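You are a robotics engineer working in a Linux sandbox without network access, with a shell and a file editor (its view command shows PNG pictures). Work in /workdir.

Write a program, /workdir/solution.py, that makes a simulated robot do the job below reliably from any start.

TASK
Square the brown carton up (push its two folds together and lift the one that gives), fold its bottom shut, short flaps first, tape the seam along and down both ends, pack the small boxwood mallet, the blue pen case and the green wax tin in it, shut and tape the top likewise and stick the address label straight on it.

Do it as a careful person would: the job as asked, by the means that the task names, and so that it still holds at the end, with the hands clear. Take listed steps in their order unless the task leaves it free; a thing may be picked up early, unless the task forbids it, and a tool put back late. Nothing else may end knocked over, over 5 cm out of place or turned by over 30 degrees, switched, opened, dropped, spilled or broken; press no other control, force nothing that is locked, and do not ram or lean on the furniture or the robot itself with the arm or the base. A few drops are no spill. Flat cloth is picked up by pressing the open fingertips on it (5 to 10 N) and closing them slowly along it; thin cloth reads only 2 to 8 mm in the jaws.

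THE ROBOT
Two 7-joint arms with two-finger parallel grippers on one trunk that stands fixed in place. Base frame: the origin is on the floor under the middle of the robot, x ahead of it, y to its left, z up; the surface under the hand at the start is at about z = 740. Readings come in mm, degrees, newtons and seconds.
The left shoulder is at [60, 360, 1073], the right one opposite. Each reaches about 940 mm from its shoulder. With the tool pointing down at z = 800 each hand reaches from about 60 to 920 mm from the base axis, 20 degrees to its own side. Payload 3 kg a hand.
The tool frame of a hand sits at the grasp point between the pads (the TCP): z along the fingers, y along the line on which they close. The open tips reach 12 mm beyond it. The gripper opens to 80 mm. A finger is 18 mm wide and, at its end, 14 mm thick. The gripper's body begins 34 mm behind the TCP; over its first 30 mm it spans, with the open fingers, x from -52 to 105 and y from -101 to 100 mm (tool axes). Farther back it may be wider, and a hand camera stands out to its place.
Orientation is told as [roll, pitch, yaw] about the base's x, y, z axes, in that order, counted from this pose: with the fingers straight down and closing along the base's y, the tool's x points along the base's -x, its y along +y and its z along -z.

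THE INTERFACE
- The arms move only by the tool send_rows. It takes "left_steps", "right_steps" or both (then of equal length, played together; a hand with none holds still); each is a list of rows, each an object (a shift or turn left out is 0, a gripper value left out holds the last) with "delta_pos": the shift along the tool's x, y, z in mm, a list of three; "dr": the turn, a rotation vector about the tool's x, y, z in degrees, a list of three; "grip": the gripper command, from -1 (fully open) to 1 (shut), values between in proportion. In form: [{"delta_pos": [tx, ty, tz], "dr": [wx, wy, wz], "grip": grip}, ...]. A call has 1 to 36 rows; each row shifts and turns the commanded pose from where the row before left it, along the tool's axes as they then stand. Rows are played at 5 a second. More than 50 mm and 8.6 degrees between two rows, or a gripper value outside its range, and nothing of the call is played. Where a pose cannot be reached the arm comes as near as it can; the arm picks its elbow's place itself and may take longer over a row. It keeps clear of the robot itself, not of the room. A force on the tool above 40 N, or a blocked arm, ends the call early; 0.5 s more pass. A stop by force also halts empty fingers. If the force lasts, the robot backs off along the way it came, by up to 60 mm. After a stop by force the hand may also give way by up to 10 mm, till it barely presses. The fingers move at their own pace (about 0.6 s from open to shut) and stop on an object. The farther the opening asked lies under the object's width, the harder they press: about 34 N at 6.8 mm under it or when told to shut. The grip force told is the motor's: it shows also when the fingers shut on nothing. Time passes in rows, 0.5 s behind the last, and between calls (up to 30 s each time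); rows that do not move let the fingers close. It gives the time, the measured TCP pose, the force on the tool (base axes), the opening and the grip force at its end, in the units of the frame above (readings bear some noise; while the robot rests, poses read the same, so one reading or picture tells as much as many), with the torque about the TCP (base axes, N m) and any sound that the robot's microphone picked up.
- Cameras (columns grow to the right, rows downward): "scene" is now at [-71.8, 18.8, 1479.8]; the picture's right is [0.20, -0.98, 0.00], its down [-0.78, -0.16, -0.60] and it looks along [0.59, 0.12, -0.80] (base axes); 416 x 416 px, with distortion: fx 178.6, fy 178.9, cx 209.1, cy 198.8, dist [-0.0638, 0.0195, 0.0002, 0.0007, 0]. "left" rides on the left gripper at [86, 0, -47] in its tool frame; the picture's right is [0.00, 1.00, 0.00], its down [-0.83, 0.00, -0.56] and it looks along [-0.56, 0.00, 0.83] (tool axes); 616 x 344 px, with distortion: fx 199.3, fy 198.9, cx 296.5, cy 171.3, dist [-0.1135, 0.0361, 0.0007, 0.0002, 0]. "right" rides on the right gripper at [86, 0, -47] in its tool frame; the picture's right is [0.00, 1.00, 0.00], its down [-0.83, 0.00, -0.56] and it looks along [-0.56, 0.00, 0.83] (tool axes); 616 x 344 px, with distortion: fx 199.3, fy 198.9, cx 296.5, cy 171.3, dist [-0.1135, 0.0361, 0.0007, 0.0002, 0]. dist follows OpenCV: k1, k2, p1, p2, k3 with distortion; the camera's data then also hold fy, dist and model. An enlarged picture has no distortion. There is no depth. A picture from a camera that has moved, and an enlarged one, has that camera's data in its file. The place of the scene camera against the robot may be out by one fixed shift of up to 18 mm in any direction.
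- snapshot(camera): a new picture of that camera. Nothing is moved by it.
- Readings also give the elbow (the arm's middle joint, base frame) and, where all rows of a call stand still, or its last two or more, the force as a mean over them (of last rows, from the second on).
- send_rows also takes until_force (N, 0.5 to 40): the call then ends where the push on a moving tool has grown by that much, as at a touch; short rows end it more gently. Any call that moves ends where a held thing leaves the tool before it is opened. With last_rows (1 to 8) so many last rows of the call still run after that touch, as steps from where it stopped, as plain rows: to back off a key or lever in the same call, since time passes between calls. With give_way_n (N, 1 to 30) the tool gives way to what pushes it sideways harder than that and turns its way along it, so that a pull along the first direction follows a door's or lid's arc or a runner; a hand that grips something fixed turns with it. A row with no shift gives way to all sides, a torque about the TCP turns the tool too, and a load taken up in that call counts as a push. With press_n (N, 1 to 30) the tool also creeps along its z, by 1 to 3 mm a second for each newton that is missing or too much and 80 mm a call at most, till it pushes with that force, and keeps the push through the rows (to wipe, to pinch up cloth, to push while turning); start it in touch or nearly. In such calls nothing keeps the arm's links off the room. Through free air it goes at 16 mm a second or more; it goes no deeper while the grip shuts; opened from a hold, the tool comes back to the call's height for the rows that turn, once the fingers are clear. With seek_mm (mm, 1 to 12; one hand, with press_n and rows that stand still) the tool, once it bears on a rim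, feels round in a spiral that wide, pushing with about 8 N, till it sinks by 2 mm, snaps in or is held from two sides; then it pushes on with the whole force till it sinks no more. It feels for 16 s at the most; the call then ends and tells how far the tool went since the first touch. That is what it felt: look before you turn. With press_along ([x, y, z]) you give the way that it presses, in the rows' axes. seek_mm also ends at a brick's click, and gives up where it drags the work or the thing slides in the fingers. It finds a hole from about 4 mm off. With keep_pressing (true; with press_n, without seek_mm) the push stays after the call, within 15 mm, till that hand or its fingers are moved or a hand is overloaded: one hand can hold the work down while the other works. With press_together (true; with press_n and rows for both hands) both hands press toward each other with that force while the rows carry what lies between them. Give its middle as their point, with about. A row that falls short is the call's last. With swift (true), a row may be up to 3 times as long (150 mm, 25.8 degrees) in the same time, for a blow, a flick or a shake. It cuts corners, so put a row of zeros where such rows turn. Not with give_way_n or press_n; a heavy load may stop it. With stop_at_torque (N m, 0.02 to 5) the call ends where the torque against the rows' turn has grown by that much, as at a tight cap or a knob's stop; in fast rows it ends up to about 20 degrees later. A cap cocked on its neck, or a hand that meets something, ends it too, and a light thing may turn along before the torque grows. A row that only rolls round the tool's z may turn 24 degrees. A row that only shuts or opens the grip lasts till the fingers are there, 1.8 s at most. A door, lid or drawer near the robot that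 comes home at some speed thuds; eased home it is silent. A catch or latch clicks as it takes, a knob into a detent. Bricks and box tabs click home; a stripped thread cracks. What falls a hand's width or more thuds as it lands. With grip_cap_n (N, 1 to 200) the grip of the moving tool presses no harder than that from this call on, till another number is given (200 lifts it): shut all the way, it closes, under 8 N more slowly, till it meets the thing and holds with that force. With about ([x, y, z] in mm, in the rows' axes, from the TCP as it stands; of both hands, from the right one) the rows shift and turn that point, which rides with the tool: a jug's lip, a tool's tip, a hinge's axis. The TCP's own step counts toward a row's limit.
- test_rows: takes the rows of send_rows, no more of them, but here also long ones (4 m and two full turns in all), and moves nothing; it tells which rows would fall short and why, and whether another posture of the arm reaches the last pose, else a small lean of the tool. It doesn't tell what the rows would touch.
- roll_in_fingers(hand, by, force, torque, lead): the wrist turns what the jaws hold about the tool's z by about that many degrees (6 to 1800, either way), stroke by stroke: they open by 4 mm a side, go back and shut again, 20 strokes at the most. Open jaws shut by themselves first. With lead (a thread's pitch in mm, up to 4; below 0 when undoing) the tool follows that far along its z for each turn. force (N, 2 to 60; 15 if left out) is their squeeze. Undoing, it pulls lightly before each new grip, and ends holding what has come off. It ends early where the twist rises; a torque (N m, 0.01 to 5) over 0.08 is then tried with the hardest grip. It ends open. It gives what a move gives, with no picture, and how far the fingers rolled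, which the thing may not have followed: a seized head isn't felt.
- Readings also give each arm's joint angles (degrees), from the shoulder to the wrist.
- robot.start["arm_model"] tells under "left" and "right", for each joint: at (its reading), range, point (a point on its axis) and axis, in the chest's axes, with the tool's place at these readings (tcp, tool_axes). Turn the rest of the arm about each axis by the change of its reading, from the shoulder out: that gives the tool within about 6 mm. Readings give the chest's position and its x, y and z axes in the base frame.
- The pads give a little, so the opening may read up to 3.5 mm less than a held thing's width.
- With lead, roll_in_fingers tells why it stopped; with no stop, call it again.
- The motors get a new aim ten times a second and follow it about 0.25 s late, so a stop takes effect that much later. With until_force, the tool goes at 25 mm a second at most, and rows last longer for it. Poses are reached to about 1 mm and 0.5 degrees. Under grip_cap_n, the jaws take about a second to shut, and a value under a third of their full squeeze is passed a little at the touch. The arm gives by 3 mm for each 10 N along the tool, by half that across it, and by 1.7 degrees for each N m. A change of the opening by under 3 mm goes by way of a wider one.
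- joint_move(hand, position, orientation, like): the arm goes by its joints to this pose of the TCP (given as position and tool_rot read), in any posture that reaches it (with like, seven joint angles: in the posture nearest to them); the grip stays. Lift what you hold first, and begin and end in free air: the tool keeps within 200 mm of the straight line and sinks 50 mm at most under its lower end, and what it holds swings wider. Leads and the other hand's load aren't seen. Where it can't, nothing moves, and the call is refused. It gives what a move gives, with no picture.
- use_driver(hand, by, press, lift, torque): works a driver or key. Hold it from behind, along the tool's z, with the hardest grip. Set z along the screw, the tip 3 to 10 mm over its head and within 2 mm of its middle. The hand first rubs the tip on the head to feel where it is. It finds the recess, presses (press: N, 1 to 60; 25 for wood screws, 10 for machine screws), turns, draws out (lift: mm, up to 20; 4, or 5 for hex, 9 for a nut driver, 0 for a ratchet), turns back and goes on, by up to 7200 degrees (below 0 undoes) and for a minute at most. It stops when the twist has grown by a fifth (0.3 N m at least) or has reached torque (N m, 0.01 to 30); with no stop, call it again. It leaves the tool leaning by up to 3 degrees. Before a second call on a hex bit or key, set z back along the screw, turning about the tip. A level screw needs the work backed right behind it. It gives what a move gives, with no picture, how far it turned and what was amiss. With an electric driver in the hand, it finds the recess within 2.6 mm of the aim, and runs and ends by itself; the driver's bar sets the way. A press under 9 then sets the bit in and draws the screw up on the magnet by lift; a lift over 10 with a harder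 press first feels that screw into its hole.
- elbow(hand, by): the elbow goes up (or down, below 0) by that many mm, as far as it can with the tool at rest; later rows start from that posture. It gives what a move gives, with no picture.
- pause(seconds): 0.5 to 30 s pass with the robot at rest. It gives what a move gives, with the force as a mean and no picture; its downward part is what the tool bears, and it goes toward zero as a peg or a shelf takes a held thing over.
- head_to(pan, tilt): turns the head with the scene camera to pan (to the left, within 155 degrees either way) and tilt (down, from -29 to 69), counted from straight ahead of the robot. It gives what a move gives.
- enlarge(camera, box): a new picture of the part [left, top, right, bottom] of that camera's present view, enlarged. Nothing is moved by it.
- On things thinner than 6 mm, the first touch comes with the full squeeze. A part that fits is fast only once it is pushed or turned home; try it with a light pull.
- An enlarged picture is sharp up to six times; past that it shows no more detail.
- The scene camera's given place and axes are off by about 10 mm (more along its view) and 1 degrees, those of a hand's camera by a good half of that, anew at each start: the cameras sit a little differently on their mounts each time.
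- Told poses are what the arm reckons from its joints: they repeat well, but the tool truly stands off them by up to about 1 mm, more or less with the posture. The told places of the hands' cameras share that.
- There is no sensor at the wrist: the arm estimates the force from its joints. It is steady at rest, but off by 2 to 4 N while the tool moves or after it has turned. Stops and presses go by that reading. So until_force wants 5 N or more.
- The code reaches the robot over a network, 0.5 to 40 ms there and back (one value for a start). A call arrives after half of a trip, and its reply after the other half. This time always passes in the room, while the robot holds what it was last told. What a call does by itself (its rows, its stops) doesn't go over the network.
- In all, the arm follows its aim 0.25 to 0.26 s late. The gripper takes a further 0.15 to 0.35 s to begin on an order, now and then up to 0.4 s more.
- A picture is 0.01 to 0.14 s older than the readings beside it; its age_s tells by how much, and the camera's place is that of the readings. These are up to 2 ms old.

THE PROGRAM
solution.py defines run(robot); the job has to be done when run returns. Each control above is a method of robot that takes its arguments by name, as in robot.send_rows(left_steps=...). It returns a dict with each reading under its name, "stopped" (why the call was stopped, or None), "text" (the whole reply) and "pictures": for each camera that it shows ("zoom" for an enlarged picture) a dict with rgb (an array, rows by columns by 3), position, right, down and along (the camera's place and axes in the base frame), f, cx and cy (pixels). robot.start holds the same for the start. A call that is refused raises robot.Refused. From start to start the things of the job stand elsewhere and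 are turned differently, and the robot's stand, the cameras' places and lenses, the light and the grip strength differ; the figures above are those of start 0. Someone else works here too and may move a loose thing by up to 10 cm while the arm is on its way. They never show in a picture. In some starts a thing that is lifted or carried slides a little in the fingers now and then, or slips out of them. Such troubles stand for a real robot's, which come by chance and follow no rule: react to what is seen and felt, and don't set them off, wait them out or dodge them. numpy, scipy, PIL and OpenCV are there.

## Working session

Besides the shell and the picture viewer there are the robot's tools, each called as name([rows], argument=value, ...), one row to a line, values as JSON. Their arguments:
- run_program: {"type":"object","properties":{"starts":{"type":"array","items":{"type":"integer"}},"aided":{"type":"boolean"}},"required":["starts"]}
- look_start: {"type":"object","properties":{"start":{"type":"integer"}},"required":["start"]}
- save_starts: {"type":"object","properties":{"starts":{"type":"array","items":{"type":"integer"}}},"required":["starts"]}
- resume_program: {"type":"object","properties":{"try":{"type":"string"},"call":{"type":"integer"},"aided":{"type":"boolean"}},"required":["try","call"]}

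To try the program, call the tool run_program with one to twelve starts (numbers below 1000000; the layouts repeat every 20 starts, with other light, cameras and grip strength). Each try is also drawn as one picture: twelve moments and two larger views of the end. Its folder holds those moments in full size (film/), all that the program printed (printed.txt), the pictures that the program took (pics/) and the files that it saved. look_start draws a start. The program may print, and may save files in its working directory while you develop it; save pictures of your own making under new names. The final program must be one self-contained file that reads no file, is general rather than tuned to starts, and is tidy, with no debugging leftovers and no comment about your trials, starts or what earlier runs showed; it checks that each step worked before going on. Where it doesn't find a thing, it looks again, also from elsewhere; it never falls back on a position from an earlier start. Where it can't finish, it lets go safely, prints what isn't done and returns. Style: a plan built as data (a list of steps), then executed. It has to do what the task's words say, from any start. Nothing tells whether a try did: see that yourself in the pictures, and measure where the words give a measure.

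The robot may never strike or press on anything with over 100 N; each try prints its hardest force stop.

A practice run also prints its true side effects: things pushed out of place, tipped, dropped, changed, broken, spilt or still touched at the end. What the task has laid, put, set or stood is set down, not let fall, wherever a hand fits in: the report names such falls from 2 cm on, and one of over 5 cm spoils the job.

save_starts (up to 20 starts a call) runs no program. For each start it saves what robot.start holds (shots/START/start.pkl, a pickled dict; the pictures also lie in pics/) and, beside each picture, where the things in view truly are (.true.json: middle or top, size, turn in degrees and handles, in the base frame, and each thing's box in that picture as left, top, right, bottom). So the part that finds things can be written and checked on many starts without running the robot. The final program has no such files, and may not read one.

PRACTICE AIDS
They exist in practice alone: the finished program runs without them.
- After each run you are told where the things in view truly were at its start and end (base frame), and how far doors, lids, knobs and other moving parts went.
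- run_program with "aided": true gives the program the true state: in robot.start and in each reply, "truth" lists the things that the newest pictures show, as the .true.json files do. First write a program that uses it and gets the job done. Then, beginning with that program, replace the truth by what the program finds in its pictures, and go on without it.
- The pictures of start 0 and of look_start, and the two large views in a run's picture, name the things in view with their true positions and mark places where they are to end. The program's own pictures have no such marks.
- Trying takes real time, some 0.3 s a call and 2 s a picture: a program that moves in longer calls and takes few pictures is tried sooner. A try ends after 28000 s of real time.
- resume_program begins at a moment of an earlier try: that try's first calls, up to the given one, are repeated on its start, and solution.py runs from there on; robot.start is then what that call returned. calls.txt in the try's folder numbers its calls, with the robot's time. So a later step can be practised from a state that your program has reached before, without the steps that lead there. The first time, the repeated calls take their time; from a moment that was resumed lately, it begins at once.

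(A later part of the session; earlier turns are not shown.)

```bash
cd /workdir; wc -l src/*.py; wc /tmp/dry.txt; cut -c1-200 /tmp/dry.txt | head -80
```

```text
  327 src/a_core.py
   66 src/b1_room.py
  327 src/b2_see.py
  343 src/c1_skills.py
  127 src/c2_square.py
  132 src/d_pack.py
   66 src/e_label.py
  155 src/f_room.py
  404 src/g_job.py
 1947 total
  20  334 3229 /tmp/dry.txt
0 (450,-70,20) (470,-150,0) (530,-20,0) 363s FAIL pack the pen case there is no room to take the pen case
1 (550,-160,0) (550,-170,0) (570,-10,0) 761s | pacpencas/lay_in flapshand=4@8 | pactin/lay_in flapshand=4@9 | pacmal/lay_in flapshand=3@9
2 (350,10,0) (450,-120,0) (490,30,0) 734s | pacpencas/lay_in flapshand=4@8 | pactin/lay_in flapshand=4@9 | pacmal/lay_in flapshand=3@9
3 (420,-110,-10) (480,-170,0) (550,-40,0) 761s | squcarup/slide_flat gap=13@11 | tapbot/catch_tape rJ4=2@4 | tapbot/run_tape rJ4=2@31 | pacpencas/come_to lJ7=0@1 | pacpencas/lay_in flapshand=4@8 | pac
4 (550,-110,0) (550,-110,0) (570,-10,0) 727s | pacpencas/lay_in flapshand=4@8 | pactin/lay_in flapshand=4@9 | pacmal/lay_in flapshand=3@9
5 (470,-90,0) (490,-120,0) (550,-10,0) 727s | pacpencas/lay_in flapshand=4@8 | pactin/lay_in flapshand=4@9 | pacmal/lay_in flapshand=3@9
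6 (470,-110,0) (490,-140,0) (550,-10,8) 740s | pacpencas/lay_in flapshand=4@8 | pactin/lay_in flapshand=4@9 | pacmal/lay_in flapshand=3@9
7 (410,-20,-10) (450,-100,0) (500,20,8) 728s | pacpencas/lay_in flapshand=4@8 | pactin/lay_in flapshand=4@9 | pacmal/lay_in flapshand=3@9
8 (360,-10,0) (400,-120,0) (470,50,0) 746s | pacpencas/lay_in flapshand=4@8 | pactin/lay_in flapshand=4@9 | pacmal/lay_in flapshand=3@9
9 (550,-120,0) (550,-130,0) (570,-10,0) 749s | makroo/drag lHfeeder=-1@5 lHtable=3@5 | pacpencas/lay_in flapshand=4@8 | pactin/lay_in flapshand=4@9 | pacmal/lay_in flapshand=3@9
10 (550,-130,-20) (550,-130,0) (570,-10,0) 723s | pacpencas/lay_in flapshand=4@8 | pactin/lay_in flapshand=4@9 | pacmal/lay_in flapshand=3@9
11 (340,-80,10) (420,-110,0) (470,50,0) 774s | pacpencas/lay_in flapshand=4@8 | pactin/lay_in flapshand=4@9 | pacmal/lay_in flapshand=3@9
12 (450,-40,-20) (490,-150,0) (550,0,0) 754s | pacpencas/lay_in flapshand=4@8 | pactin/lay_in flapshand=4@9 | pacmal/lay_in flapshand=3@9
13 (450,-70,20) (470,-160,0) (530,-20,0) 726s | pacpencas/lay_in flapshand=4@8 | pactin/lay_in flapshand=4@9 | pacmal/lay_in flapshand=3@9
14 (550,-100,-20) (550,-140,0) (570,-10,0) 746s | pacpencas/lay_in flapshand=4@8 | pactin/lay_in flapshand=4@9 | pacmal/lay_in flapshand=3@9
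15 (420,-50,-10) (400,-90,0) (500,50,0) 752s | pacpencas/lay_in flapshand=4@8 | pactin/lay_in flapshand=4@9 | pacmal/lay_in flapshand=3@9 | taptop/tape_seam rleaflet=12@7 | taptop/catch_tape rleaflet=
16 (450,-130,-20) (490,-180,0) (560,-40,8) 743s | pacpencas/lay_in flapshand=4@8 | pactin/come_to lJ7=0@3 | pactin/pack lJ7=0@17 lmiss=-2@17 | pactin/lay_in flapshand=4@9 | pacmal/lay_in flapshand=3@9
17 (340,-70,10) (400,-170,0) (520,-20,8) 741s | tapbot/catch_tape rJ4=3@4 | pacpencas/lay_in flapshand=4@8 | pactin/lay_in flapshand=4@9 | pacmal/lay_in flapshand=3@9 | taptop/tape_seam rleaflet=9@7 r
18 (450,-60,-20) (490,-90,0) (540,10,0) 724s | squcarup/slide_flat gap=13@11 | pacpencas/lay_in flapshand=4@8 | pactin/lay_in flapshand=4@9 | pacmal/lay_in flapshand=3@9
19 (450,-150,-20) (470,-200,0) (570,-60,0) 700s | tapbot/catch_tape rJ4=2@4 | tapbot/run_tape rJ4=2@31 | pacpencas/lay_in flapshand=4@8 | pactin/lay_in flapshand=4@9 | pacmal/lay_in flapshand=3@9
```

```bash
cd /workdir; cat src/c1_skills.py
```

```text
# ---------------------------------------------------------------- the carton

HALF_LENGTH, HALF_WIDTH = 122.0, 87.0   # from the middle to the walls' middle planes
CARD, FLAP = 3.5, 85.0
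RIM_UPSIDE_DOWN, RIM_UPRIGHT = 187.0, 103.0   # height of the upper long flaps' creases
SHORT_DROP = 4.0                              # the short flaps' creases lie this much lower


def on_flap(out, crease, angle, lean, reach, off=0.0, inside=False):
    """Both fingertips on a flap that is folded inward by angle, reach from its crease."""
    side = -1 if inside else 1
    along, normal = Z * cos(angle) - out * sin(angle), side * (Z * sin(angle) + out * cos(angle))
    R = tool_axes(out, lean)
    contacts = [(reach, R @ vec(-9 * side, 0, 12)), (reach - 18, R @ vec(9 * side, 0, 12)),
                (FLAP, R @ vec(-9 * side, 0, 12 - FLAP + reach))]
    distance, corner = min(contacts, key=lambda contact: normal @ contact[1])
    return Pose(crease + distance * along - corner + (CARD / 2 + off) * normal, R, 60)


def on_long_flap(hand, rim, angle, off=0.0, inside=False):
    out = SIDE[hand] * Y
    lean, reach = (20, 65) if inside else (35, np.interp(angle, [-53, -15, 40], [68, 72, 60]))
    return on_flap(out, HALF_WIDTH * out + rim * Z, angle, lean, reach, off, inside)


def on_short_flap(end, rim, angle, off=0.0):
    """At the far end (1) the hand begins upright, as the arm is nearly stretched there."""
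    lean = np.interp(angle, [0, 40], [0, 15]) if end > 0 else 22
    return on_flap(end * X, HALF_LENGTH * end * X + (rim - SHORT_DROP) * Z, angle, lean, 62, off)


def sweep(first, last, step=5.0):
    return np.linspace(first, last, int(np.ceil(abs(last - first) / step)) + 1)


def both(arms, place, way, **options):
    """Moves both hands; way(hand) gives a hand's poses in place."""
    arms.move(*([place(pose) for pose in way(hand)] for hand in HANDS), **options)


def hover(arms, height, **goals):
    """Takes hands over their goals without going below height, and sets their wrists and elbows right."""
    def raised(hand, pose):
        return arms.model[hand].within_reach(pose.plus(Z * max(0, TABLE + height - pose.p[2])))

    low = {hand: raised(hand, arms.aim[hand]) for hand in goals if arms.aim[hand].p[2] < TABLE + height - 5}
    if low:
        arms.move(**low)
    goals = {hand: raised(hand, goal) for hand, goal in goals.items()}
    for hand, goal in goals.items():
        arms.turn_wrist(hand, goal)
    arms.move(**goals, step=48, turn=8.5)
    for hand in goals:
        arms.set_elbow(hand)


def spread_long_flaps(arms, box, rim):
    def way(hand):
        def at(angle, off=0.0):
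            return on_long_flap(hand, rim, angle, off, inside=True)
        return ([at(0, 14)] + [at(a) for a in sweep(0, -98)] + [at(-98)] * 6
                + [at(a, 4) for a in sweep(-95, -45, 10)] + [at(-45, 4).plus(70 * Z)])

    hover(arms, rim + 125, **{hand: box(way(hand)[0]) for hand in HANDS})
    box.confirm()
    both(arms, box, way)


def fold_short_flaps(arms, box, rim):
    far = "left" if box.at(HALF_LENGTH * X)[1] > 0 else "right"

    def at(hand, angle, off=0.0):
        return on_short_flap(1 if hand == far else -1, rim, angle, off)

    hover(arms, rim + 115, **{hand: box(at(hand, 0, 18)) for hand in HANDS})
    box.confirm()
    both(arms, box, lambda hand: [at(hand, 0, 18)] + [at(hand, a) for a in sweep(0, 110)])
    arms.wait(15)
    both(arms, box, lambda hand: [at(hand, a, 4) for a in sweep(105, 55, 10)] + [at(hand, 20, 4).plus(45 * Z)])


def fold_long_flaps(arms, box, rim):
    def halfway(hand):
        beside = on_long_flap(hand, rim, -53, 15)
        return [box(pose) for pose in [beside.plus(33 * SIDE[hand] * Y), beside]
                + [on_long_flap(hand, rim, a) for a in sweep(-53, 45)]]

    on_shorts = box(Pose(vec(0, 30, rim - 6), tool_axes(Y), 80))
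    hover(arms, rim + 110, left=on_shorts, right=halfway("right")[0])
    box.confirm()
    arms.move(on_shorts.plus(50 * Z), halfway("right")[0])
    arms.move(on_shorts, halfway("right")[1], step=8)
    arms.go("right", halfway("right")[2:])
    arms.go("left", box(Pose(vec(0, 45, rim + 90), tool_axes(Y), 60)), step=15)
    hover(arms, rim + 110, left=halfway("left")[0])
    arms.go("left", halfway("left"))
    both(arms, box, lambda hand: [on_long_flap(hand, rim, a) for a in sweep(50, 92)])
    arms.wait(10)
    both(arms, box, lambda hand: [on_long_flap(hand, rim, a, 4) for a in sweep(85, 40)]
         + [on_long_flap(hand, rim, 40, 4).plus(60 * Z)])


# ---------------------------------------------------------------- the tape gun

# The gun's frame as it lies: x toward its head, y toward the side of its roll.
# A push on the roller pries the jaws open, so they hold right at the roll, which then comes to bear on a finger.
GUN_GRIP = Pose(vec(-27, -17, 34), tool_axes(-X))
TAIL_GRIP = Pose(vec(-133, 17, 24), tool_axes(X))   # of the overturned gun
ROLLER, ROLLER_RADIUS, GUN_HANDLE = vec(141.5, -50.5, 29), 12.0, 22.0
TAPE_LEG = 47.0   # how far the tape runs down each end


def holding_gun(x, z, pitch):
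    """The hand that has the roller at (x, z) over the seam, the gun's head pitched down by pitch."""
    head = rot(Y, pitch) @ X
    axes = np.column_stack([head, np.cross(-Y, head), -Y])
    return Pose(vec(x, 0, z) + axes @ (GUN_GRIP.p - ROLLER), axes @ GUN_GRIP.R)


def take_gun(arms, gun, grip=GUN_GRIP):
    behind = gun(grip.plus(-15 * X))
    hover(arms, 300, right=behind.with_gap(52))
    arms.go("right", behind.plus(55 * Z))
    gun.confirm()
    arms.go("right", [behind, behind.with_gap(26)], step=15, dwell=4)
    arms.go("right", gun(grip.plus(X)), step=4)
    arms.go("right", gun(grip.plus(6 * X)).with_gap(0), step=0.7)
    arms.grasp("right", GUN_HANDLE)


def handle_in_view(eye):
    """Two widths of the held gun's handle and the row where it ends, in pixels; they change if it slides."""
    if not eye:
        return np.zeros(3)
    hue = eye.look().hue
    patches, _ = ndimage.label(hue[..., 1] - hue[..., 0] > 0.34)
    widths = (patches == np.bincount(patches[patches > 0], minlength=2)[1:].argmax() + 1).sum(axis=1)
    return vec(np.median(widths[10:50]), np.median(widths[160:200]), np.sum(np.clip(widths[200:] / 30, 0, 1)))


def set_gun_down(arms, place, grip=GUN_GRIP):
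    arms.go("right", place(grip).plus(25 * Z), step=25)
    arms.try_move(right=place(grip), step=4, until_force=12)
    arms.grip("right", 30)
    behind = place(grip.plus(-12 * X))
    arms.go("right", [behind, behind.plus(30 * Z), behind.plus(200 * Z)])


def drag_gun(arms, roll, goal):
    """Presses the right fingertips on the gun's roll and slides that to goal."""
    touch = roll(Pose(vec(0, -5, 70), tool_axes(-Y, 22), 40))
    hover(arms, 300, right=touch)
    arms.go("right", touch.plus(60 * Z), step=25)
    feel(arms, "right", touch, 12, above=15, below=25)
    arms.try_move(right=arms.aim["right"].plus(goal.p - roll.p), step=8)
    arms.shift("right", 200 * Z)


def carry_gun(arms, gun, grip, goal, laying):
    take_gun(arms, gun, grip)
    arms.shift("right", 60 * Z, step=12)
    hover(arms, 300, right=goal(laying))
    set_gun_down(arms, goal, laying)


def turn_gun_over(arms, gun, grip, goal, laying):
    """Raises the gun by its tail, in a light grip that lets it swing to plumb, and lays it down on its other side."""
    def way(place, pose):
        arc = [Pose((150 - 0.4 * angle) * X + rot(Y, angle) @ (pose.p - 150 * X), rot(Y, -0.25 * angle) @ pose.R)
               for angle in sweep(0, 75, 3)]
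        return [place(pose) for pose in (*arc, arc[-1].plus(45 * Z), Pose(arc[-1].p + 90 * Z, pose.R))]

    hover(arms, 300, right=gun(grip).with_gap(52))
    arms.go("right", [arms.model["right"].within_reach(gun(grip).plus(150 * Z)), gun(grip).plus(45 * Z)])
    gun.confirm()
    try:
        arms.go("right", gun(grip), step=12, grip_cap_n=21)
        arms.grasp("right", GUN_HANDLE)
        arms.go("right", way(gun, grip), step=20)
        hover(arms, 360, right=way(goal, laying)[-1])
        arms.go("right", way(goal, laying)[::-1], step=15)
        arms.grip("right", 40)
    finally:
        arms.try_move(right=arms.aim["right"].plus(40 * Z), grip_cap_n=200)


def press_flaps(arms, box, rim):
    """The left hand holds both long flaps shut, one fingertip on each."""
    R = tool_axes(-X, 25)

    def at(angle):
        tip = vec(-75, 0, rim + 57 * cos(angle) + CARD / 2 * sin(angle))
        return box(Pose(tip - R @ vec(9, 0, 12), R, min(80, 2 * (HALF_WIDTH - 57 * sin(angle)))))

    hover(arms, rim + 110, left=at(55))
    box.confirm()
    arms.go("left", [at(55).plus(25 * Z)] + [at(a) for a in sweep(55, 96, 4)], dwell=3)


def feel_for_top(arms, at, z):
    """Lowers the roller, at(z), step by step till the wrist gives; returns the z at which it first touches."""
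    arms.go("right", at(z), step=5, dwell=3)
    free, axes = arms.force("right")[2], arms.pose("right").R
    while z > -9:
        z -= 1.2
        arms.go("right", at(z), dwell=2)
        push = max(arms.force("right")[2] - free, abs(turn_between(axes, arms.pose("right").R)[2]) / 0.075)
        log('  top %.1f' % z, '%.1f' % (arms.force("right")[2] - free), '%.2f' % turn_between(axes, arms.pose("right").R)[2])  # DEV
        if push > 4.5:
            return z + 0.25 * push
    raise Failed("the roller does not meet the carton")


def catch_tape(arms, at, most_twist):
    """Pushes and twists the roller, at(depth, twist), into the wall till the tape is heard to catch; returns both."""
    arms.heard.clear()
    for push in (*product((3, 6, 9), [0]), *product([9], range(2, most_twist + 1, 3))):
        arms.go("right", at(*push), step=3, turn=1.5, dwell=2)
        if "rip" in arms.heard:
            break
    return push


def near_wall_pitch(arms, box):
    """The flattest pitch of the gun that leaves the arm room at the near wall, or None. A flat gun pries the jaws less."""
    return next((pitch for pitch in range(26, 42, 3)
                 if arms.model["right"].span(box(holding_gun(-HALF_LENGTH - 7, 0, pitch))) > 264 + 1.3 * box.yaw), None)


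def run_tape(arms, box, rim):
    """Rolls the tape up the far wall, along the seam and down the near wall, and tips the blade in to cut it."""
    wall, top, leg = HALF_LENGTH + CARD / 2 + ROLLER_RADIUS, rim + CARD / 2 + ROLLER_RADIUS, rim - TAPE_LEG
    longer = 0.0

    def gun(x, z, pitch, twist=0.0):
        pose = holding_gun(x - longer * cos(pitch), z + longer * sin(pitch), pitch)
        return box(pose._replace(R=rot(Y, twist) @ pose.R))

    depth, twist = catch_tape(arms, lambda depth, twist: gun(wall - depth, leg, 80, twist), 20)
    if "rip" not in arms.heard:
        arms.go("right", gun(wall + 14, leg, 80), step=5, turn=3)
        raise Failed("the tape does not catch on the carton")
    arms.go("right", [gun(wall - depth - 2, z, 80, twist) for z in (leg, rim - 5)], step=5, dwell=1)
    arms.go("right", [gun(wall - 9, rim + 4, 78), gun(wall - 13, rim + 12, 75), gun(120, top + 4 + 0.4 * twist, 70)], step=4, turn=1.5)
    longer = feel_for_top(arms, lambda z: gun(118, top + z, 70), 5 + 0.4 * twist) / sin(70)
    arms.go("right", [gun(x, top - 1.6, 70) for x in (118, 66)], step=6, dwell=1)

    R = tool_axes(Y, 35)
    hold = box(Pose(vec(20, 62, rim + CARD / 2) - R @ vec(9, 0, 12), R, 80))
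    arms.shift("left", vec(-10, 0, 30), step=10)
    arms.shift("left", vec(-20, 20, 50))
    arms.swing("left", hold.plus(vec(-70, 60, 70)))
    arms.go("left", [hold.plus(vec(-70, 60, 60)), hold.plus(vec(0, 15, 15))])
    arms.go("left", [hold.plus(5 * Z), hold.plus(-7 * Z)], step=5, dwell=1)

    arms.go("right", [gun(x, top - np.interp(x, [-60, 66], [2.6, 1.6]), np.interp(x, [-100, 66], [52, 70]))
                      for x in sweep(60, -120, 9)], dwell=1)
    arms.go("right", [gun(-wall + 3, top - 3, 52), gun(-wall - 10, top - 5, 51), gun(-wall - 10, rim - 3, 48)], step=4, dwell=1)
    flat = near_wall_pitch(arms, box) or 41
    depth, twist = catch_tape(arms, lambda depth, twist: gun(-wall + depth + 2, rim - 5, flat, -twist), 11)
    log('  near', flat, depth, twist, arms.heard)  # DEV
    arms.go("right", [gun(-wall + depth + 4, z, flat, -twist) for z in (rim - 5, leg)], step=5, dwell=2)
    arms.heard.clear()
    for push, pitch in product((7, 11), range(46, 70, 5)):
        blade = max(0, 27 * sin(pitch) - 11 * cos(pitch) - ROLLER_RADIUS)
        arms.go("right", gun(-wall + push - blade, leg, pitch), turn=1.5, dwell=2)
        if "snap" in arms.heard:
            break
    arms.go("right", gun(-wall - 18 - blade, leg, max(pitch, 56)), step=4)


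def tape_seam(arms, box, rim, gun, home):
    """Takes the gun, tapes the seam and lays the gun down at home."""
    press_flaps(arms, box, rim)
    take_gun(arms, gun)
    handle, ready = handle_in_view(gun.eye), HALF_LENGTH + ROLLER_RADIUS + 16
    try:
        arms.shift("right", 20 * Z, step=5)
        arms.go("right", [arms.aim["right"].plus(150 * Z), box(holding_gun(ready + 5, 160, 80).plus(-150 * Y)),
                          *(box(holding_gun(ready, z, 80)) for z in (150, rim - TAPE_LEG))], step=20, turn=5)
        log('  handle', I(handle_in_view(gun.eye) - handle))  # DEV
        if np.any(np.abs(handle_in_view(gun.eye) - handle) > (13, 8, 12)):
            raise Failed("the gun has slid in the fingers")
        run_tape(arms, box, rim)
    finally:
        if "right" in arms.holding:
            aside = holding_gun(max(-40, box.inside(arms.aim["right"]).p[0]), rim + 85, 80).plus(-170 * Y)
            arms.move(arms.aim["left"].plus(60 * Z), arms.aim["right"].plus(125 * Z), step=25)
            arms.go("right", [box(aside), home(GUN_GRIP).plus(190 * Z)], step=25, turn=6)
            set_gun_down(arms, home)


def squeezing(hand, height, lean, camera_up, off=-5.0):
    """The edges of both fingertips on a long wall."""
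    out = SIDE[hand] * Y
    R = tool_axes(-out, -lean) if camera_up else tool_axes(out, lean)
    edge = R @ vec(9 if camera_up else -9, 0, 12)
    return Pose((HALF_WIDTH + CARD / 2 + off) * out + height * Z - edge, R, 80)


def move_box(arms, box, rim, spread, way):
    """Carries the carton through the Places of way: by its long flaps if they are spread, else by its walls."""
    def taking(hand):
        if not spread:
            return [squeezing(hand, rim - 15, 25, False, off) for off in (25, 4, -5)]
        R = rot(X, -50 * SIDE[hand]) @ tool_axes(-X)
        return [Pose(vec(0, SIDE[hand] * HALF_WIDTH, rim) - reach * R[:, 2], R, gap) for reach, gap in ((125, 50), (72, 50), (72, 0))]

    hover(arms, rim + 110, **{hand: box(taking(hand)[0]) for hand in HANDS})
    box.confirm()
    both(arms, box, lambda hand: taking(hand)[:1])
    both(arms, box, taking, step=6, dwell=4)
    arms.move(*([place(taking(hand)[-1].plus(7 * Z)) for place in way] for hand in HANDS), step=8, turn=2)
    both(arms, way[-1], lambda hand: taking(hand)[-1:], step=3, dwell=2)
    both(arms, way[-1], lambda hand: taking(hand)[1:2], step=6, dwell=3)
    both(arms, way[-1], lambda hand: taking(hand)[:1], step=12)


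def turn_over(arms, box, goal):
    """Squeezes the long walls between the fingertips of both hands and rolls the carton over."""
    def rolled(hand, angle):
        level = squeezing(hand, 230, 90, True)
        return level._replace(R=rot(Y, -angle) @ level.R)

    hover(arms, 260, **{hand: box(squeezing(hand, 110, 50, True, 40)) for hand in HANDS})
    box.confirm()
    both(arms, box, lambda hand: [squeezing(hand, 110, 50, True, 15)])
    both(arms, box, lambda hand: [squeezing(hand, 110, 50, True)], step=3, dwell=2)
    try:
        both(arms, box, lambda hand: [squeezing(hand, 130, 50, True)], step=6)
        both(arms, box, lambda hand: [squeezing(hand, 130 + 2.5 * (a - 50), a, True) for a in sweep(50, 90, 4)])
        both(arms, goal, lambda hand: [rolled(hand, 0)], step=10, turn=2)
        both(arms, goal, lambda hand: [rolled(hand, a) for a in sweep(0, 180, 6)])
        both(arms, goal, lambda hand: [squeezing(hand, np.interp(a, [30, 90], [128, 230]), a, False) for a in sweep(90, 30, 4)])
        both(arms, goal, lambda hand: [squeezing(hand, 106, 30, False)], step=3, dwell=2)
    except Failed:
        down = max(0, arms.aim["left"].p[2] - TABLE - 115)
        arms.try_move(*(arms.aim[hand].plus(-down * Z) for hand in HANDS), step=5, until_force=8)
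        raise
    both(arms, goal, lambda hand: [squeezing(hand, 107, 30, False, 25)], step=8)
    both(arms, goal, lambda hand: [squeezing(hand, 230, 30, False, 30)])
```

```bash
cd /workdir; cat src/d_pack.py src/f_room.py src/e_label.py
```

```text
# ---------------------------------------------------------------- packing

def on_mallet(x, axis_height, roll, lean, gap):
    R = rot(X, roll) @ tool_axes(X, lean)
    return Pose(vec(x, 0, axis_height) - 3.5 * R[:, 2], R, gap)


# holds: poses of the hand in the item's Place to pack it with; more_holds: others that will do to shift it;
# turns: turns of that Place that leave the item alike; laid: the hand in the carton's Place as it lets go. The hand
# fits in only along the carton, so the pen case goes in crosswise with the tin on it, and the mallet beside them.
Item = namedtuple("Item", "widths holds more_holds turns laid")
ITEMS = {
    "pen case": Item((40, 24), [Pose(vec(0, 0, 20), tool_axes(X, -23), 66)],
                     [Pose(vec(x, 0, 20), tool_axes(X, lean), 66) for x in (0, -25, 25) for lean in (-12, 0)], (0, 180),
                     Pose(vec(14, 8, 38), tool_axes(Y, -23))),
    "tin": Item((55,), [Pose(vec(0, 0, 20), tool_axes(X, -5), 80)], [Pose(vec(0, 0, 20), tool_axes(X, -20), 80)],
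                range(0, 360, 20), Pose(vec(14, -14, 53), tool_axes(Y, -9))),
    "mallet": Item((51, 23), [on_mallet(-34, 26.5, roll, 0, 70) for roll in (0, 16, -16)],
                   [on_mallet(20, 25, roll, 6, 44) for roll in (0, 22)] + [on_mallet(-34, 27, 12, -12, 70)], (0,),
                   Pose(vec(-42, 44, 53), rot(X, 24) @ tool_axes(X, -3))),
}


def feel(arms, hand, pose, push, above=4.0, below=10.0):
    """Lowers the hand toward pose step by step till it pushes; returns how far over pose that was."""
    arms.go(hand, pose.plus(above * Z), step=10, dwell=3)
    free = arms.force(hand)[2]
    for height in np.arange(above - 1.5, -below, -1.5):
        arms.go(hand, pose.plus(height * Z), dwell=2)
        if arms.force(hand)[2] - free > push:
            return height
    raise Failed("the fingers meet nothing")


@cache
def margin_on_way_in(arms, point, axes):
    pose = Pose(vec(*point), np.reshape(axes, (3, 3)))
    return arms.model["left"].best_posture(way_in(arms, pose)[1:] + [pose], TWISTS[:3])[0]


def best_pose(arms, poses, things, room):
    """Of the left hand's poses within reach, the one with most room on the way in; None if there is none."""
    rated = [(min(clearance(hands_at(*way_in(arms, pose)[1:], pose), things), 30), pose)
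             for pose in poses if 280 < np.linalg.norm(arms.model["left"].wrist(pose)) < REACH[1] + 10]
    rated = [(free, margin_on_way_in(arms, tuple(pose.p), tuple(pose.R.flat)), pose) for free, pose in rated if free >= room]
    rated = [(free + min(margin, 40) / 4, pose) for free, margin, pose in rated if margin > 3]
    return max(rated, key=lambda entry: entry[0])[1] if rated else None


def best_hold(arms, name, things, room):
    item = ITEMS[name]
    return best_pose(arms, [things[name].moved(yaw=turn)(hold) for hold in item.holds for turn in item.turns], without(things, name), room)


def way_in(arms, hold):
    """Poses along the fingers' line toward hold. The first is far enough from the wall for the hand to turn."""
    top, *rest = (hold.plus(-back * hold.R[:, 2]) for back in (230, 130, 90, 55))
    return list(map(arms.model["left"].within_reach, (top.plus(min(0, 375 - top.p[1]) * Y), *rest), (340, 315, 295, 280)))


def whole_way(arms, place, pose, goal):
    """In to pose, along with the item from place to goal, and out again."""
    over = [place.toward(goal, share)(place.inside(pose)) for share in (0, 0.5, 1)]
    return way_in(arms, pose) + over + way_in(arms, over[-1])[:0:-1]


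def come_to(arms, place, pose, goal):
    hover(arms, 260, left=way_in(arms, pose)[0])
    arms.set_elbow("left", whole_way(arms, place, pose, goal))
    arms.go("left", way_in(arms, pose))
    place.confirm()


def take(arms, name, place, hold, goal):
    come_to(arms, place, hold, goal)
    arms.go("left", hold, step=10)
    arms.grasp("left", *ITEMS[name].widths)
    arms.go("left", way_in(arms, hold.with_gap(0))[-1], step=8)


def set_down(arms, hold):
    held = hold.with_gap(0)
    arms.go("left", [way_in(arms, held)[-1], held.plus(10 * Z)], step=15)
    arms.try_move(held, step=4, until_force=10)
    arms.grip("left", hold.gap)
    arms.go("left", way_in(arms, hold)[::-1])


def carry(arms, name, place, hold, goal):
    take(arms, name, place, hold, goal)
    set_down(arms, goal(place.inside(hold)))


def carry_high(arms, name, place, hold, goal):
    take(arms, name, place, hold, goal)
    arms.go("left", [way_in(arms, pose.with_gap(0))[1] for pose in (hold, goal(place.inside(hold)))], step=20)
    set_down(arms, goal(place.inside(hold)))


def drag(arms, name, place, touch, goal):
    """Presses the fingertips on an item at touch and slides it to goal."""
    come_to(arms, place, touch, goal)
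    feel(arms, "left", touch, 9)
    pressed = place.inside(arms.aim["left"])
    arms.go("left", [place.toward(goal, share)(pressed) for share in sweep(0, 1, 0.1)], step=8, turn=3)
    arms.go("left", way_in(arms, arms.aim["left"])[::-1])


def lay_in(arms, name, box):
    item = ITEMS[name]
    laid = box(item.laid)
    hover(arms, 240, left=laid)
    arms.set_elbow("left", [laid.plus(100 * Z), laid], (45, 35, 55))
    box.confirm()
    arms.go("left", laid.plus(90 * Z), step=20)
    arms.go("left", laid.plus(40 * Z), step=10)
    arms.go("left", laid.plus(20 * Z), step=5)
    arms.try_move(laid, step=3, until_force=7)
    arms.check_hold("left", *item.widths)
    arms.grip("left", arms.gap("left") + 13)
    arms.shift("left", 30 * Z, step=10)
    arms.shift("left", 200 * Z)
    peek(arms, "left", "laid " + name)  # DEV


def put_back(arms, hold):
    way = way_in(arms, hold.with_gap(0))
    hover(arms, 240, left=way[0])
    arms.go("left", way)
    set_down(arms, hold)


# ---------------------------------------------------------------- choosing where to work

def crowding(points, things):
    """The cost of having the points among the things; items can be moved away, the rest cannot."""
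    in_the_way = sum(clearance(points, {name: things[name]}) < 8 for name in ITEMS if name in things)
    return 70 * in_the_way + max(0, 22 - clearance(points, without(things, *ITEMS))) ** 2


def cheapest(options, cost, points, things):
    """The option with the least sum of its own cost and the crowding of its points."""
    best, least = None, np.inf
    for option in sorted(options, key=cost):
        if cost(option) >= least:
            break
        total = cost(option) + crowding(points(option), things)
        if total < least:
            best, least = option, total
    if best is None or clearance(points(best), without(things, *ITEMS)) < -5:
        raise Failed("there is no room to work in")
    return best


def apart(a, b):
    return np.linalg.norm(a.p - b.p) + 2 * abs(wrap(a.yaw - b.yaw))


def along(way, points):
    return np.vstack([place.at(points) for place in way])


def best_way(points, start, goal, things):
    """Places from start to goal for a thing with those points, by a detour where that keeps it clear."""
    def way(by):
        return [start.toward(by, share) for share in sweep(0, 0.8, 0.2)] + [by.toward(goal, share) for share in sweep(0, 1, 0.2)]

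    middle = start.toward(goal, 0.5)
    detours = [Place(middle.x + x, middle.y + y, start.toward(goal, share).yaw)
               for x in range(-60, 61, 20) for y in range(-60, 61, 20) for share in (0, 0.5, 1)]
    return way(cheapest(detours, lambda by: apart(by, middle) / 2, lambda by: along(way(by)[1:], points), things))


Spots = namedtuple("Spots", "flat lying work packing needed")


def choose_spots(arms, things):
    """Where the carton is to be opened, squared and packed, and the points that this work needs free."""
    start, edge, things = things["flat carton"], things["table"].x, without(things, "flat carton")
    rim, wall = RIM_UPRIGHT, HALF_LENGTH + 2 * ROLLER_RADIUS

    packing = np.vstack([STANDING, lattice((-122, 122), (-175, 175), (88, 88), 20), lattice((-190, 190), (-30, 30), (40, 40), 20),
                         hands_at(on_short_flap(1, rim, 0, 18), holding_gun(wall + 4, rim - TAPE_LEG, 80).with_gap(22),
                                  *(squeezing(hand, 106, 30, False, 25) for hand in HANDS))])
    spots = [Place(x, y, yaw) for x in range(470, 640, 10) for y in range(-140, 110, 10) for yaw in (0, 8) if x > edge + 145]
    pitches = {spot: near_wall_pitch(arms, spot) for spot in spots}
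    work = cheapest(filter(pitches.get, spots), lambda spot: apart(spot, Place(550, -10)) + 4 * max(0, spot.y - 30) + 4 * pitches[spot],
                    lambda spot: spot.at(packing), things)

    squaring = np.vstack([lattice((-137, 137), (-40, LEFT_FOLD + 15), (5, 5), 20),
                          vec(0, LEFT_FOLD + 10, 0) + lattice((-137, 137), (0, 0), (0, 170)) @ rot(X, OVERBEND - 90),
                          vec(TUBE / 2, 0, 0) + lattice((0, 0), (-40, LEFT_FOLD + 20), (0, 175)) @ rot(Y, -45),
                          hands_at(*(at_left_fold(angle) for angle in (40, 56, 64, 72)), at_left_fold(94, 8))])
    lying = cheapest([Place(x, y) for x in range(380, 640, 10) for y in range(-280, 20, 10) if x > edge + 120],
                     lambda spot: apart(spot, Place(490, work.y - 95)) / 2, lambda spot: spot.at(squaring), things)

    opening = np.vstack([FLAT, hands_at(*(at_fold(hand, FLAT_ANGLE, 12) for hand in HANDS))])
    spots = [lying.moved(x, y, yaw) for x in range(-120, 121, 20) for y in range(-30, 171, 10) for yaw in range(-20, 21, 10)]
    holds = {hand: at_fold(hand, FLAT_ANGLE) for hand in HANDS}
    flat = cheapest([spot for spot in spots if spot.x > edge + 120 and min(arms.model[hand].span(spot(holds[hand])) for hand in HANDS) > 318],
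                    lambda spot: apart(spot, lying) / 2, lambda spot: spot.at(opening), things)

    needed = [work.at(packing), lying.at(squaring), flat.at(opening), along(best_way(FLAT, start, flat, things)[1:], FLAT),
              along(best_way(STANDING, stood_up(lying), work, things), STANDING)]
    choose_spots.parts=needed  # DEV
    return Spots(flat, lying, work, needed[0], np.vstack(needed))


def is_ready(arms, name, things, spots, room=7):
    """Whether an item is out of the carton's way and can be seen and taken when its turn comes."""
    then = {**without(things, "flat carton", *list(ITEMS)[:list(ITEMS).index(name)]), "open carton": spots.work}
    points = outline(name, things[name])
    sight = np.vstack([points + share * (HEAD - points) for share in (0, 0.1, 0.2)])
    return (min(clearance(sight, without(then, *ITEMS)), clearance(spots.needed, {name: things[name]})) > room
            and best_hold(arms, name, then, room) is not None)


def plan_shift(arms, name, things, spots, room):
    """How to bring an item to the nearest place where it is ready: carry or drag, the hand's pose and that place."""
    item, place, others = ITEMS[name], things[name], without(things, name)
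    holds = item.holds + item.more_holds
    touches = [] if name == "mallet" else [Pose(vec(0, 7.5, 37), tool_axes(Y, -7), 70 if name == "pen case" else 4)]
    moves = [(x, y, turn) for x in range(-260, 261, 20) for y in range(-260, 401, 20)
             for turn in ((0,) if name == "tin" else range(-30, 31, 15))]
    goals = [place.moved(*move) for move in sorted(moves, key=lambda move: np.linalg.norm(move * vec(1, 1.5, 3)))]
    ready = [other for other in ITEMS if other in others and is_ready(arms, other, things, spots)]
    least = min(room - 12, clearance(outline(name, place), others) - 1)
    for skill, poses, lift in ((carry, holds, 35), (carry_high, holds, 105), (drag, touches, 0)):
        pose = best_pose(arms, [place.moved(yaw=turn)(pose) for pose in poses for turn in item.turns], others, room - 11)
        for goal in goals if pose else ():
            points, way = outline(name, goal), [place.toward(goal, share) for share in sweep(0.2, 1, 0.2)]
            if (points[:, 0].min() > things["table"].x + 25 and clearance(points, others) > 15
                    and all(clearance(np.vstack([outline(name, at), hand_points(at(place.inside(pose)))]) + lift * Z, others) > least
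                            for at in way)
                    and is_ready(arms, name, {**things, name: goal}, spots, room)
                    and all(is_ready(arms, other, {**things, name: goal}, spots) for other in ready)
                    and best_pose(arms, [goal(place.inside(pose))], others, room - 11)
                    and arms.model["left"].best_posture(whole_way(arms, place, pose, goal))[0] > 2):
                return skill, pose, goal
    return None


def first_shift(arms, names, things, spots):
    """The item to shift first, and how, on the way to having as many of the named ones ready as can be."""
    unready, plans = [name for name in names if not is_ready(arms, name, things, spots)], []
    for order in permutations(reversed(unready)):
        then, shifts, stuck = dict(things), [], 0
        for name in order:
            if not is_ready(arms, name, then, spots):
                shift = plan_shift(arms, name, then, spots, 16) or plan_shift(arms, name, then, spots, 9)
                if shift:
                    shifts.append((name, *shift))
                    then[name] = shift[-1]
                stuck += shift is None
        plans.append((stuck, shifts[0] if shifts else None))
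        if not stuck:
            break
    return min(plans, key=lambda plan: plan[0])[1]


def plan_return(arms, roll, gun, things, home):
    """The next move on the stray gun's way home, as a skill and its arguments; gun is None if only its roll is made out."""
    def turnable(pose):
        return abs(wrap(heading(-pose.R[:, 0]) - 35)) < 125

    def handy(pose):
        return turnable(pose) and arms.model["right"].span(pose) > 305

    spots = [Place(x, y) for x in range(420, 740, 20) for y in range(-440, -190, 20) if x > things["table"].x + 130]
    needed = rings(Z, roll.p, (70, 70), (70, 140))
    if gun:
        overturned = gun.look is OVERTURNED_GUN
        grip = TAIL_GRIP if overturned else GUN_GRIP
        grip = grip if turnable(gun(grip)) else Pose(grip.p, rot(Z, 180) @ grip.R)
        hand = hand_points(gun(grip).with_gap(52))
        if handy(gun(grip)) and clearance(hand, things) > 8:
            laying = Pose(grip.p * (1, -1, 1), rot(Z, 180) @ grip.R) if overturned else grip
            goals = [home] + [spot.moved(yaw=yaw) for spot in spots for yaw in range(-90, 91, 15)]
            goal = cheapest([goal for goal in goals if handy(goal(laying))], lambda goal: apart(goal, home),
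                            lambda goal: np.vstack([outline("gun", goal), hand_points(goal(laying).with_gap(40))]), things)
            return turn_gun_over if overturned else carry_gun, gun, grip, goal, laying
        spots = [spot for spot in spots if handy(gun(grip).plus(spot.p - roll.p - 15 * X))]
        needed = np.vstack([needed, hand])
    return drag_gun, roll, cheapest(spots, lambda spot: apart(spot, Place(roll.x, -340)) / 3,
                                    lambda spot: needed + spot.p - roll.p, things)


# ---------------------------------------------------------------- the label

TOP = RIM_UPRIGHT + CARD / 2
LABEL_LENGTH = 114.0
STUCK_LABEL = Look("white", 180, (0, 0, TOP), [cuboid((-57, 57), (-38, 38), (TOP,))])
LABEL_END, LABEL_SIDE = 57.0, 43.5   # where its far end is laid in the carton's Place: on the left flap


def pinching_label(x, y, z, grasp, pitch=35, gap=None):
    """One finger over the label and one under it; grasp tells the camera's side and the wrist's lean."""
    side, lean = grasp
    return Pose(vec(x, y, z), rot(Y, pitch - 90) @ tool_axes(side * Y, side * lean), gap)


def take_label(arms, feeder, box):
    """Peels the label off by its free end; returns the grasp."""
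    def way(grasp):
        picking = [feeder(pinching_label(x, 0, z, grasp, gap=36)) for x, z in ((-80, 220), (-80, 130), (-80, 84), (-52, 84))]
        laying = box(pinching_label(LABEL_END - 76, LABEL_SIDE, TOP + 130, grasp))
        return picking + [picking[0].toward(laying, share) for share in sweep(0, 1, 0.1)] + [laying.plus(-100 * Z)]

    rated = {(side, lean): arms.model["left"].best_posture(way((side, lean)), rolls=ROLLS) for lean in (-30, -43) for side in (1, -1)}
    grasp = max(rated, key=lambda key: min(rated[key][0], 12))
    above, over, before, pinch = way(grasp)[:4]
    if not arms.swing("left", above, rated[grasp][1]):
        raise Failed("the left hand cannot come at the label")
    arms.go("left", [above, over], step=25)
    feeder.confirm()
    arms.go("left", before, step=20)
    arms.go("left", [pinch] + [pinch.with_gap(gap) for gap in (24, 12, 0)], step=6, dwell=3)
    arms.holding.add("left")
    arms.go("left", [feeder(pinching_label(x, 0, z, grasp)) for x, z in ((-57, 97), (-57, 120), (-60, 160))], step=6)
    arms.go("left", above.plus(20 * Z).with_gap(0), step=20)
    return grasp


def on_label(box, x, z, gap=24, lean=26):
    R = tool_axes(X, lean)
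    return box(Pose(vec(LABEL_END + x, LABEL_SIDE, TOP + z) - R @ vec(9, 0, 12), R, gap))


def lay_label(arms, box, grasp):
    """Lays the label from its far end, has the right hand press that end and draws the fingers off."""
    def at(x, z, pitch, gap=None):
        return box(pinching_label(LABEL_END + x, LABEL_SIDE, TOP + z, grasp, pitch, gap))

    arms.go("left", [at(-79, 135, 35), at(-79, 92, 35)], step=25, turn=5, dwell=3)
    box.confirm()
    arms.go("left", [at(-80, 77, 35), at(-90, 60, 42), at(-98, 43, 52)], step=4)
    hover(arms, 260, right=on_label(box, 30, 40))
    arms.go("right", [on_label(box, 30, 40), on_label(box, -8, 8)])
    arms.go("right", on_label(box, -8, -4), step=4, dwell=3)
    arms.go("left", at(-98, 43, 52, 14), dwell=3)
    arms.go("left", at(-122, 45, 52), step=3)
    arms.go("left", [at(-140, 62, 52), at(-140, 75, 52).plus(60 * Y)])
    arms.go("right", on_label(box, -8, 8), step=6)
    arms.go("right", [on_label(box, 10, 40), on_label(box, 10, 70).plus(-160 * Y)])


def press_label(arms, box):
    hover(arms, TOP + 60, right=on_label(box, -6, 8, 8, 10))
    for gap, places in ((8, sweep(-6, -108, 13)), (44, sweep(-108, -6, 13))):
        arms.go("right", on_label(box, places[0], 8, gap, 10), dwell=2)
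        arms.go("right", [on_label(box, x, z, gap, 10) for x in places for z in (6, 1, -4, -4, -4, 6)])
```

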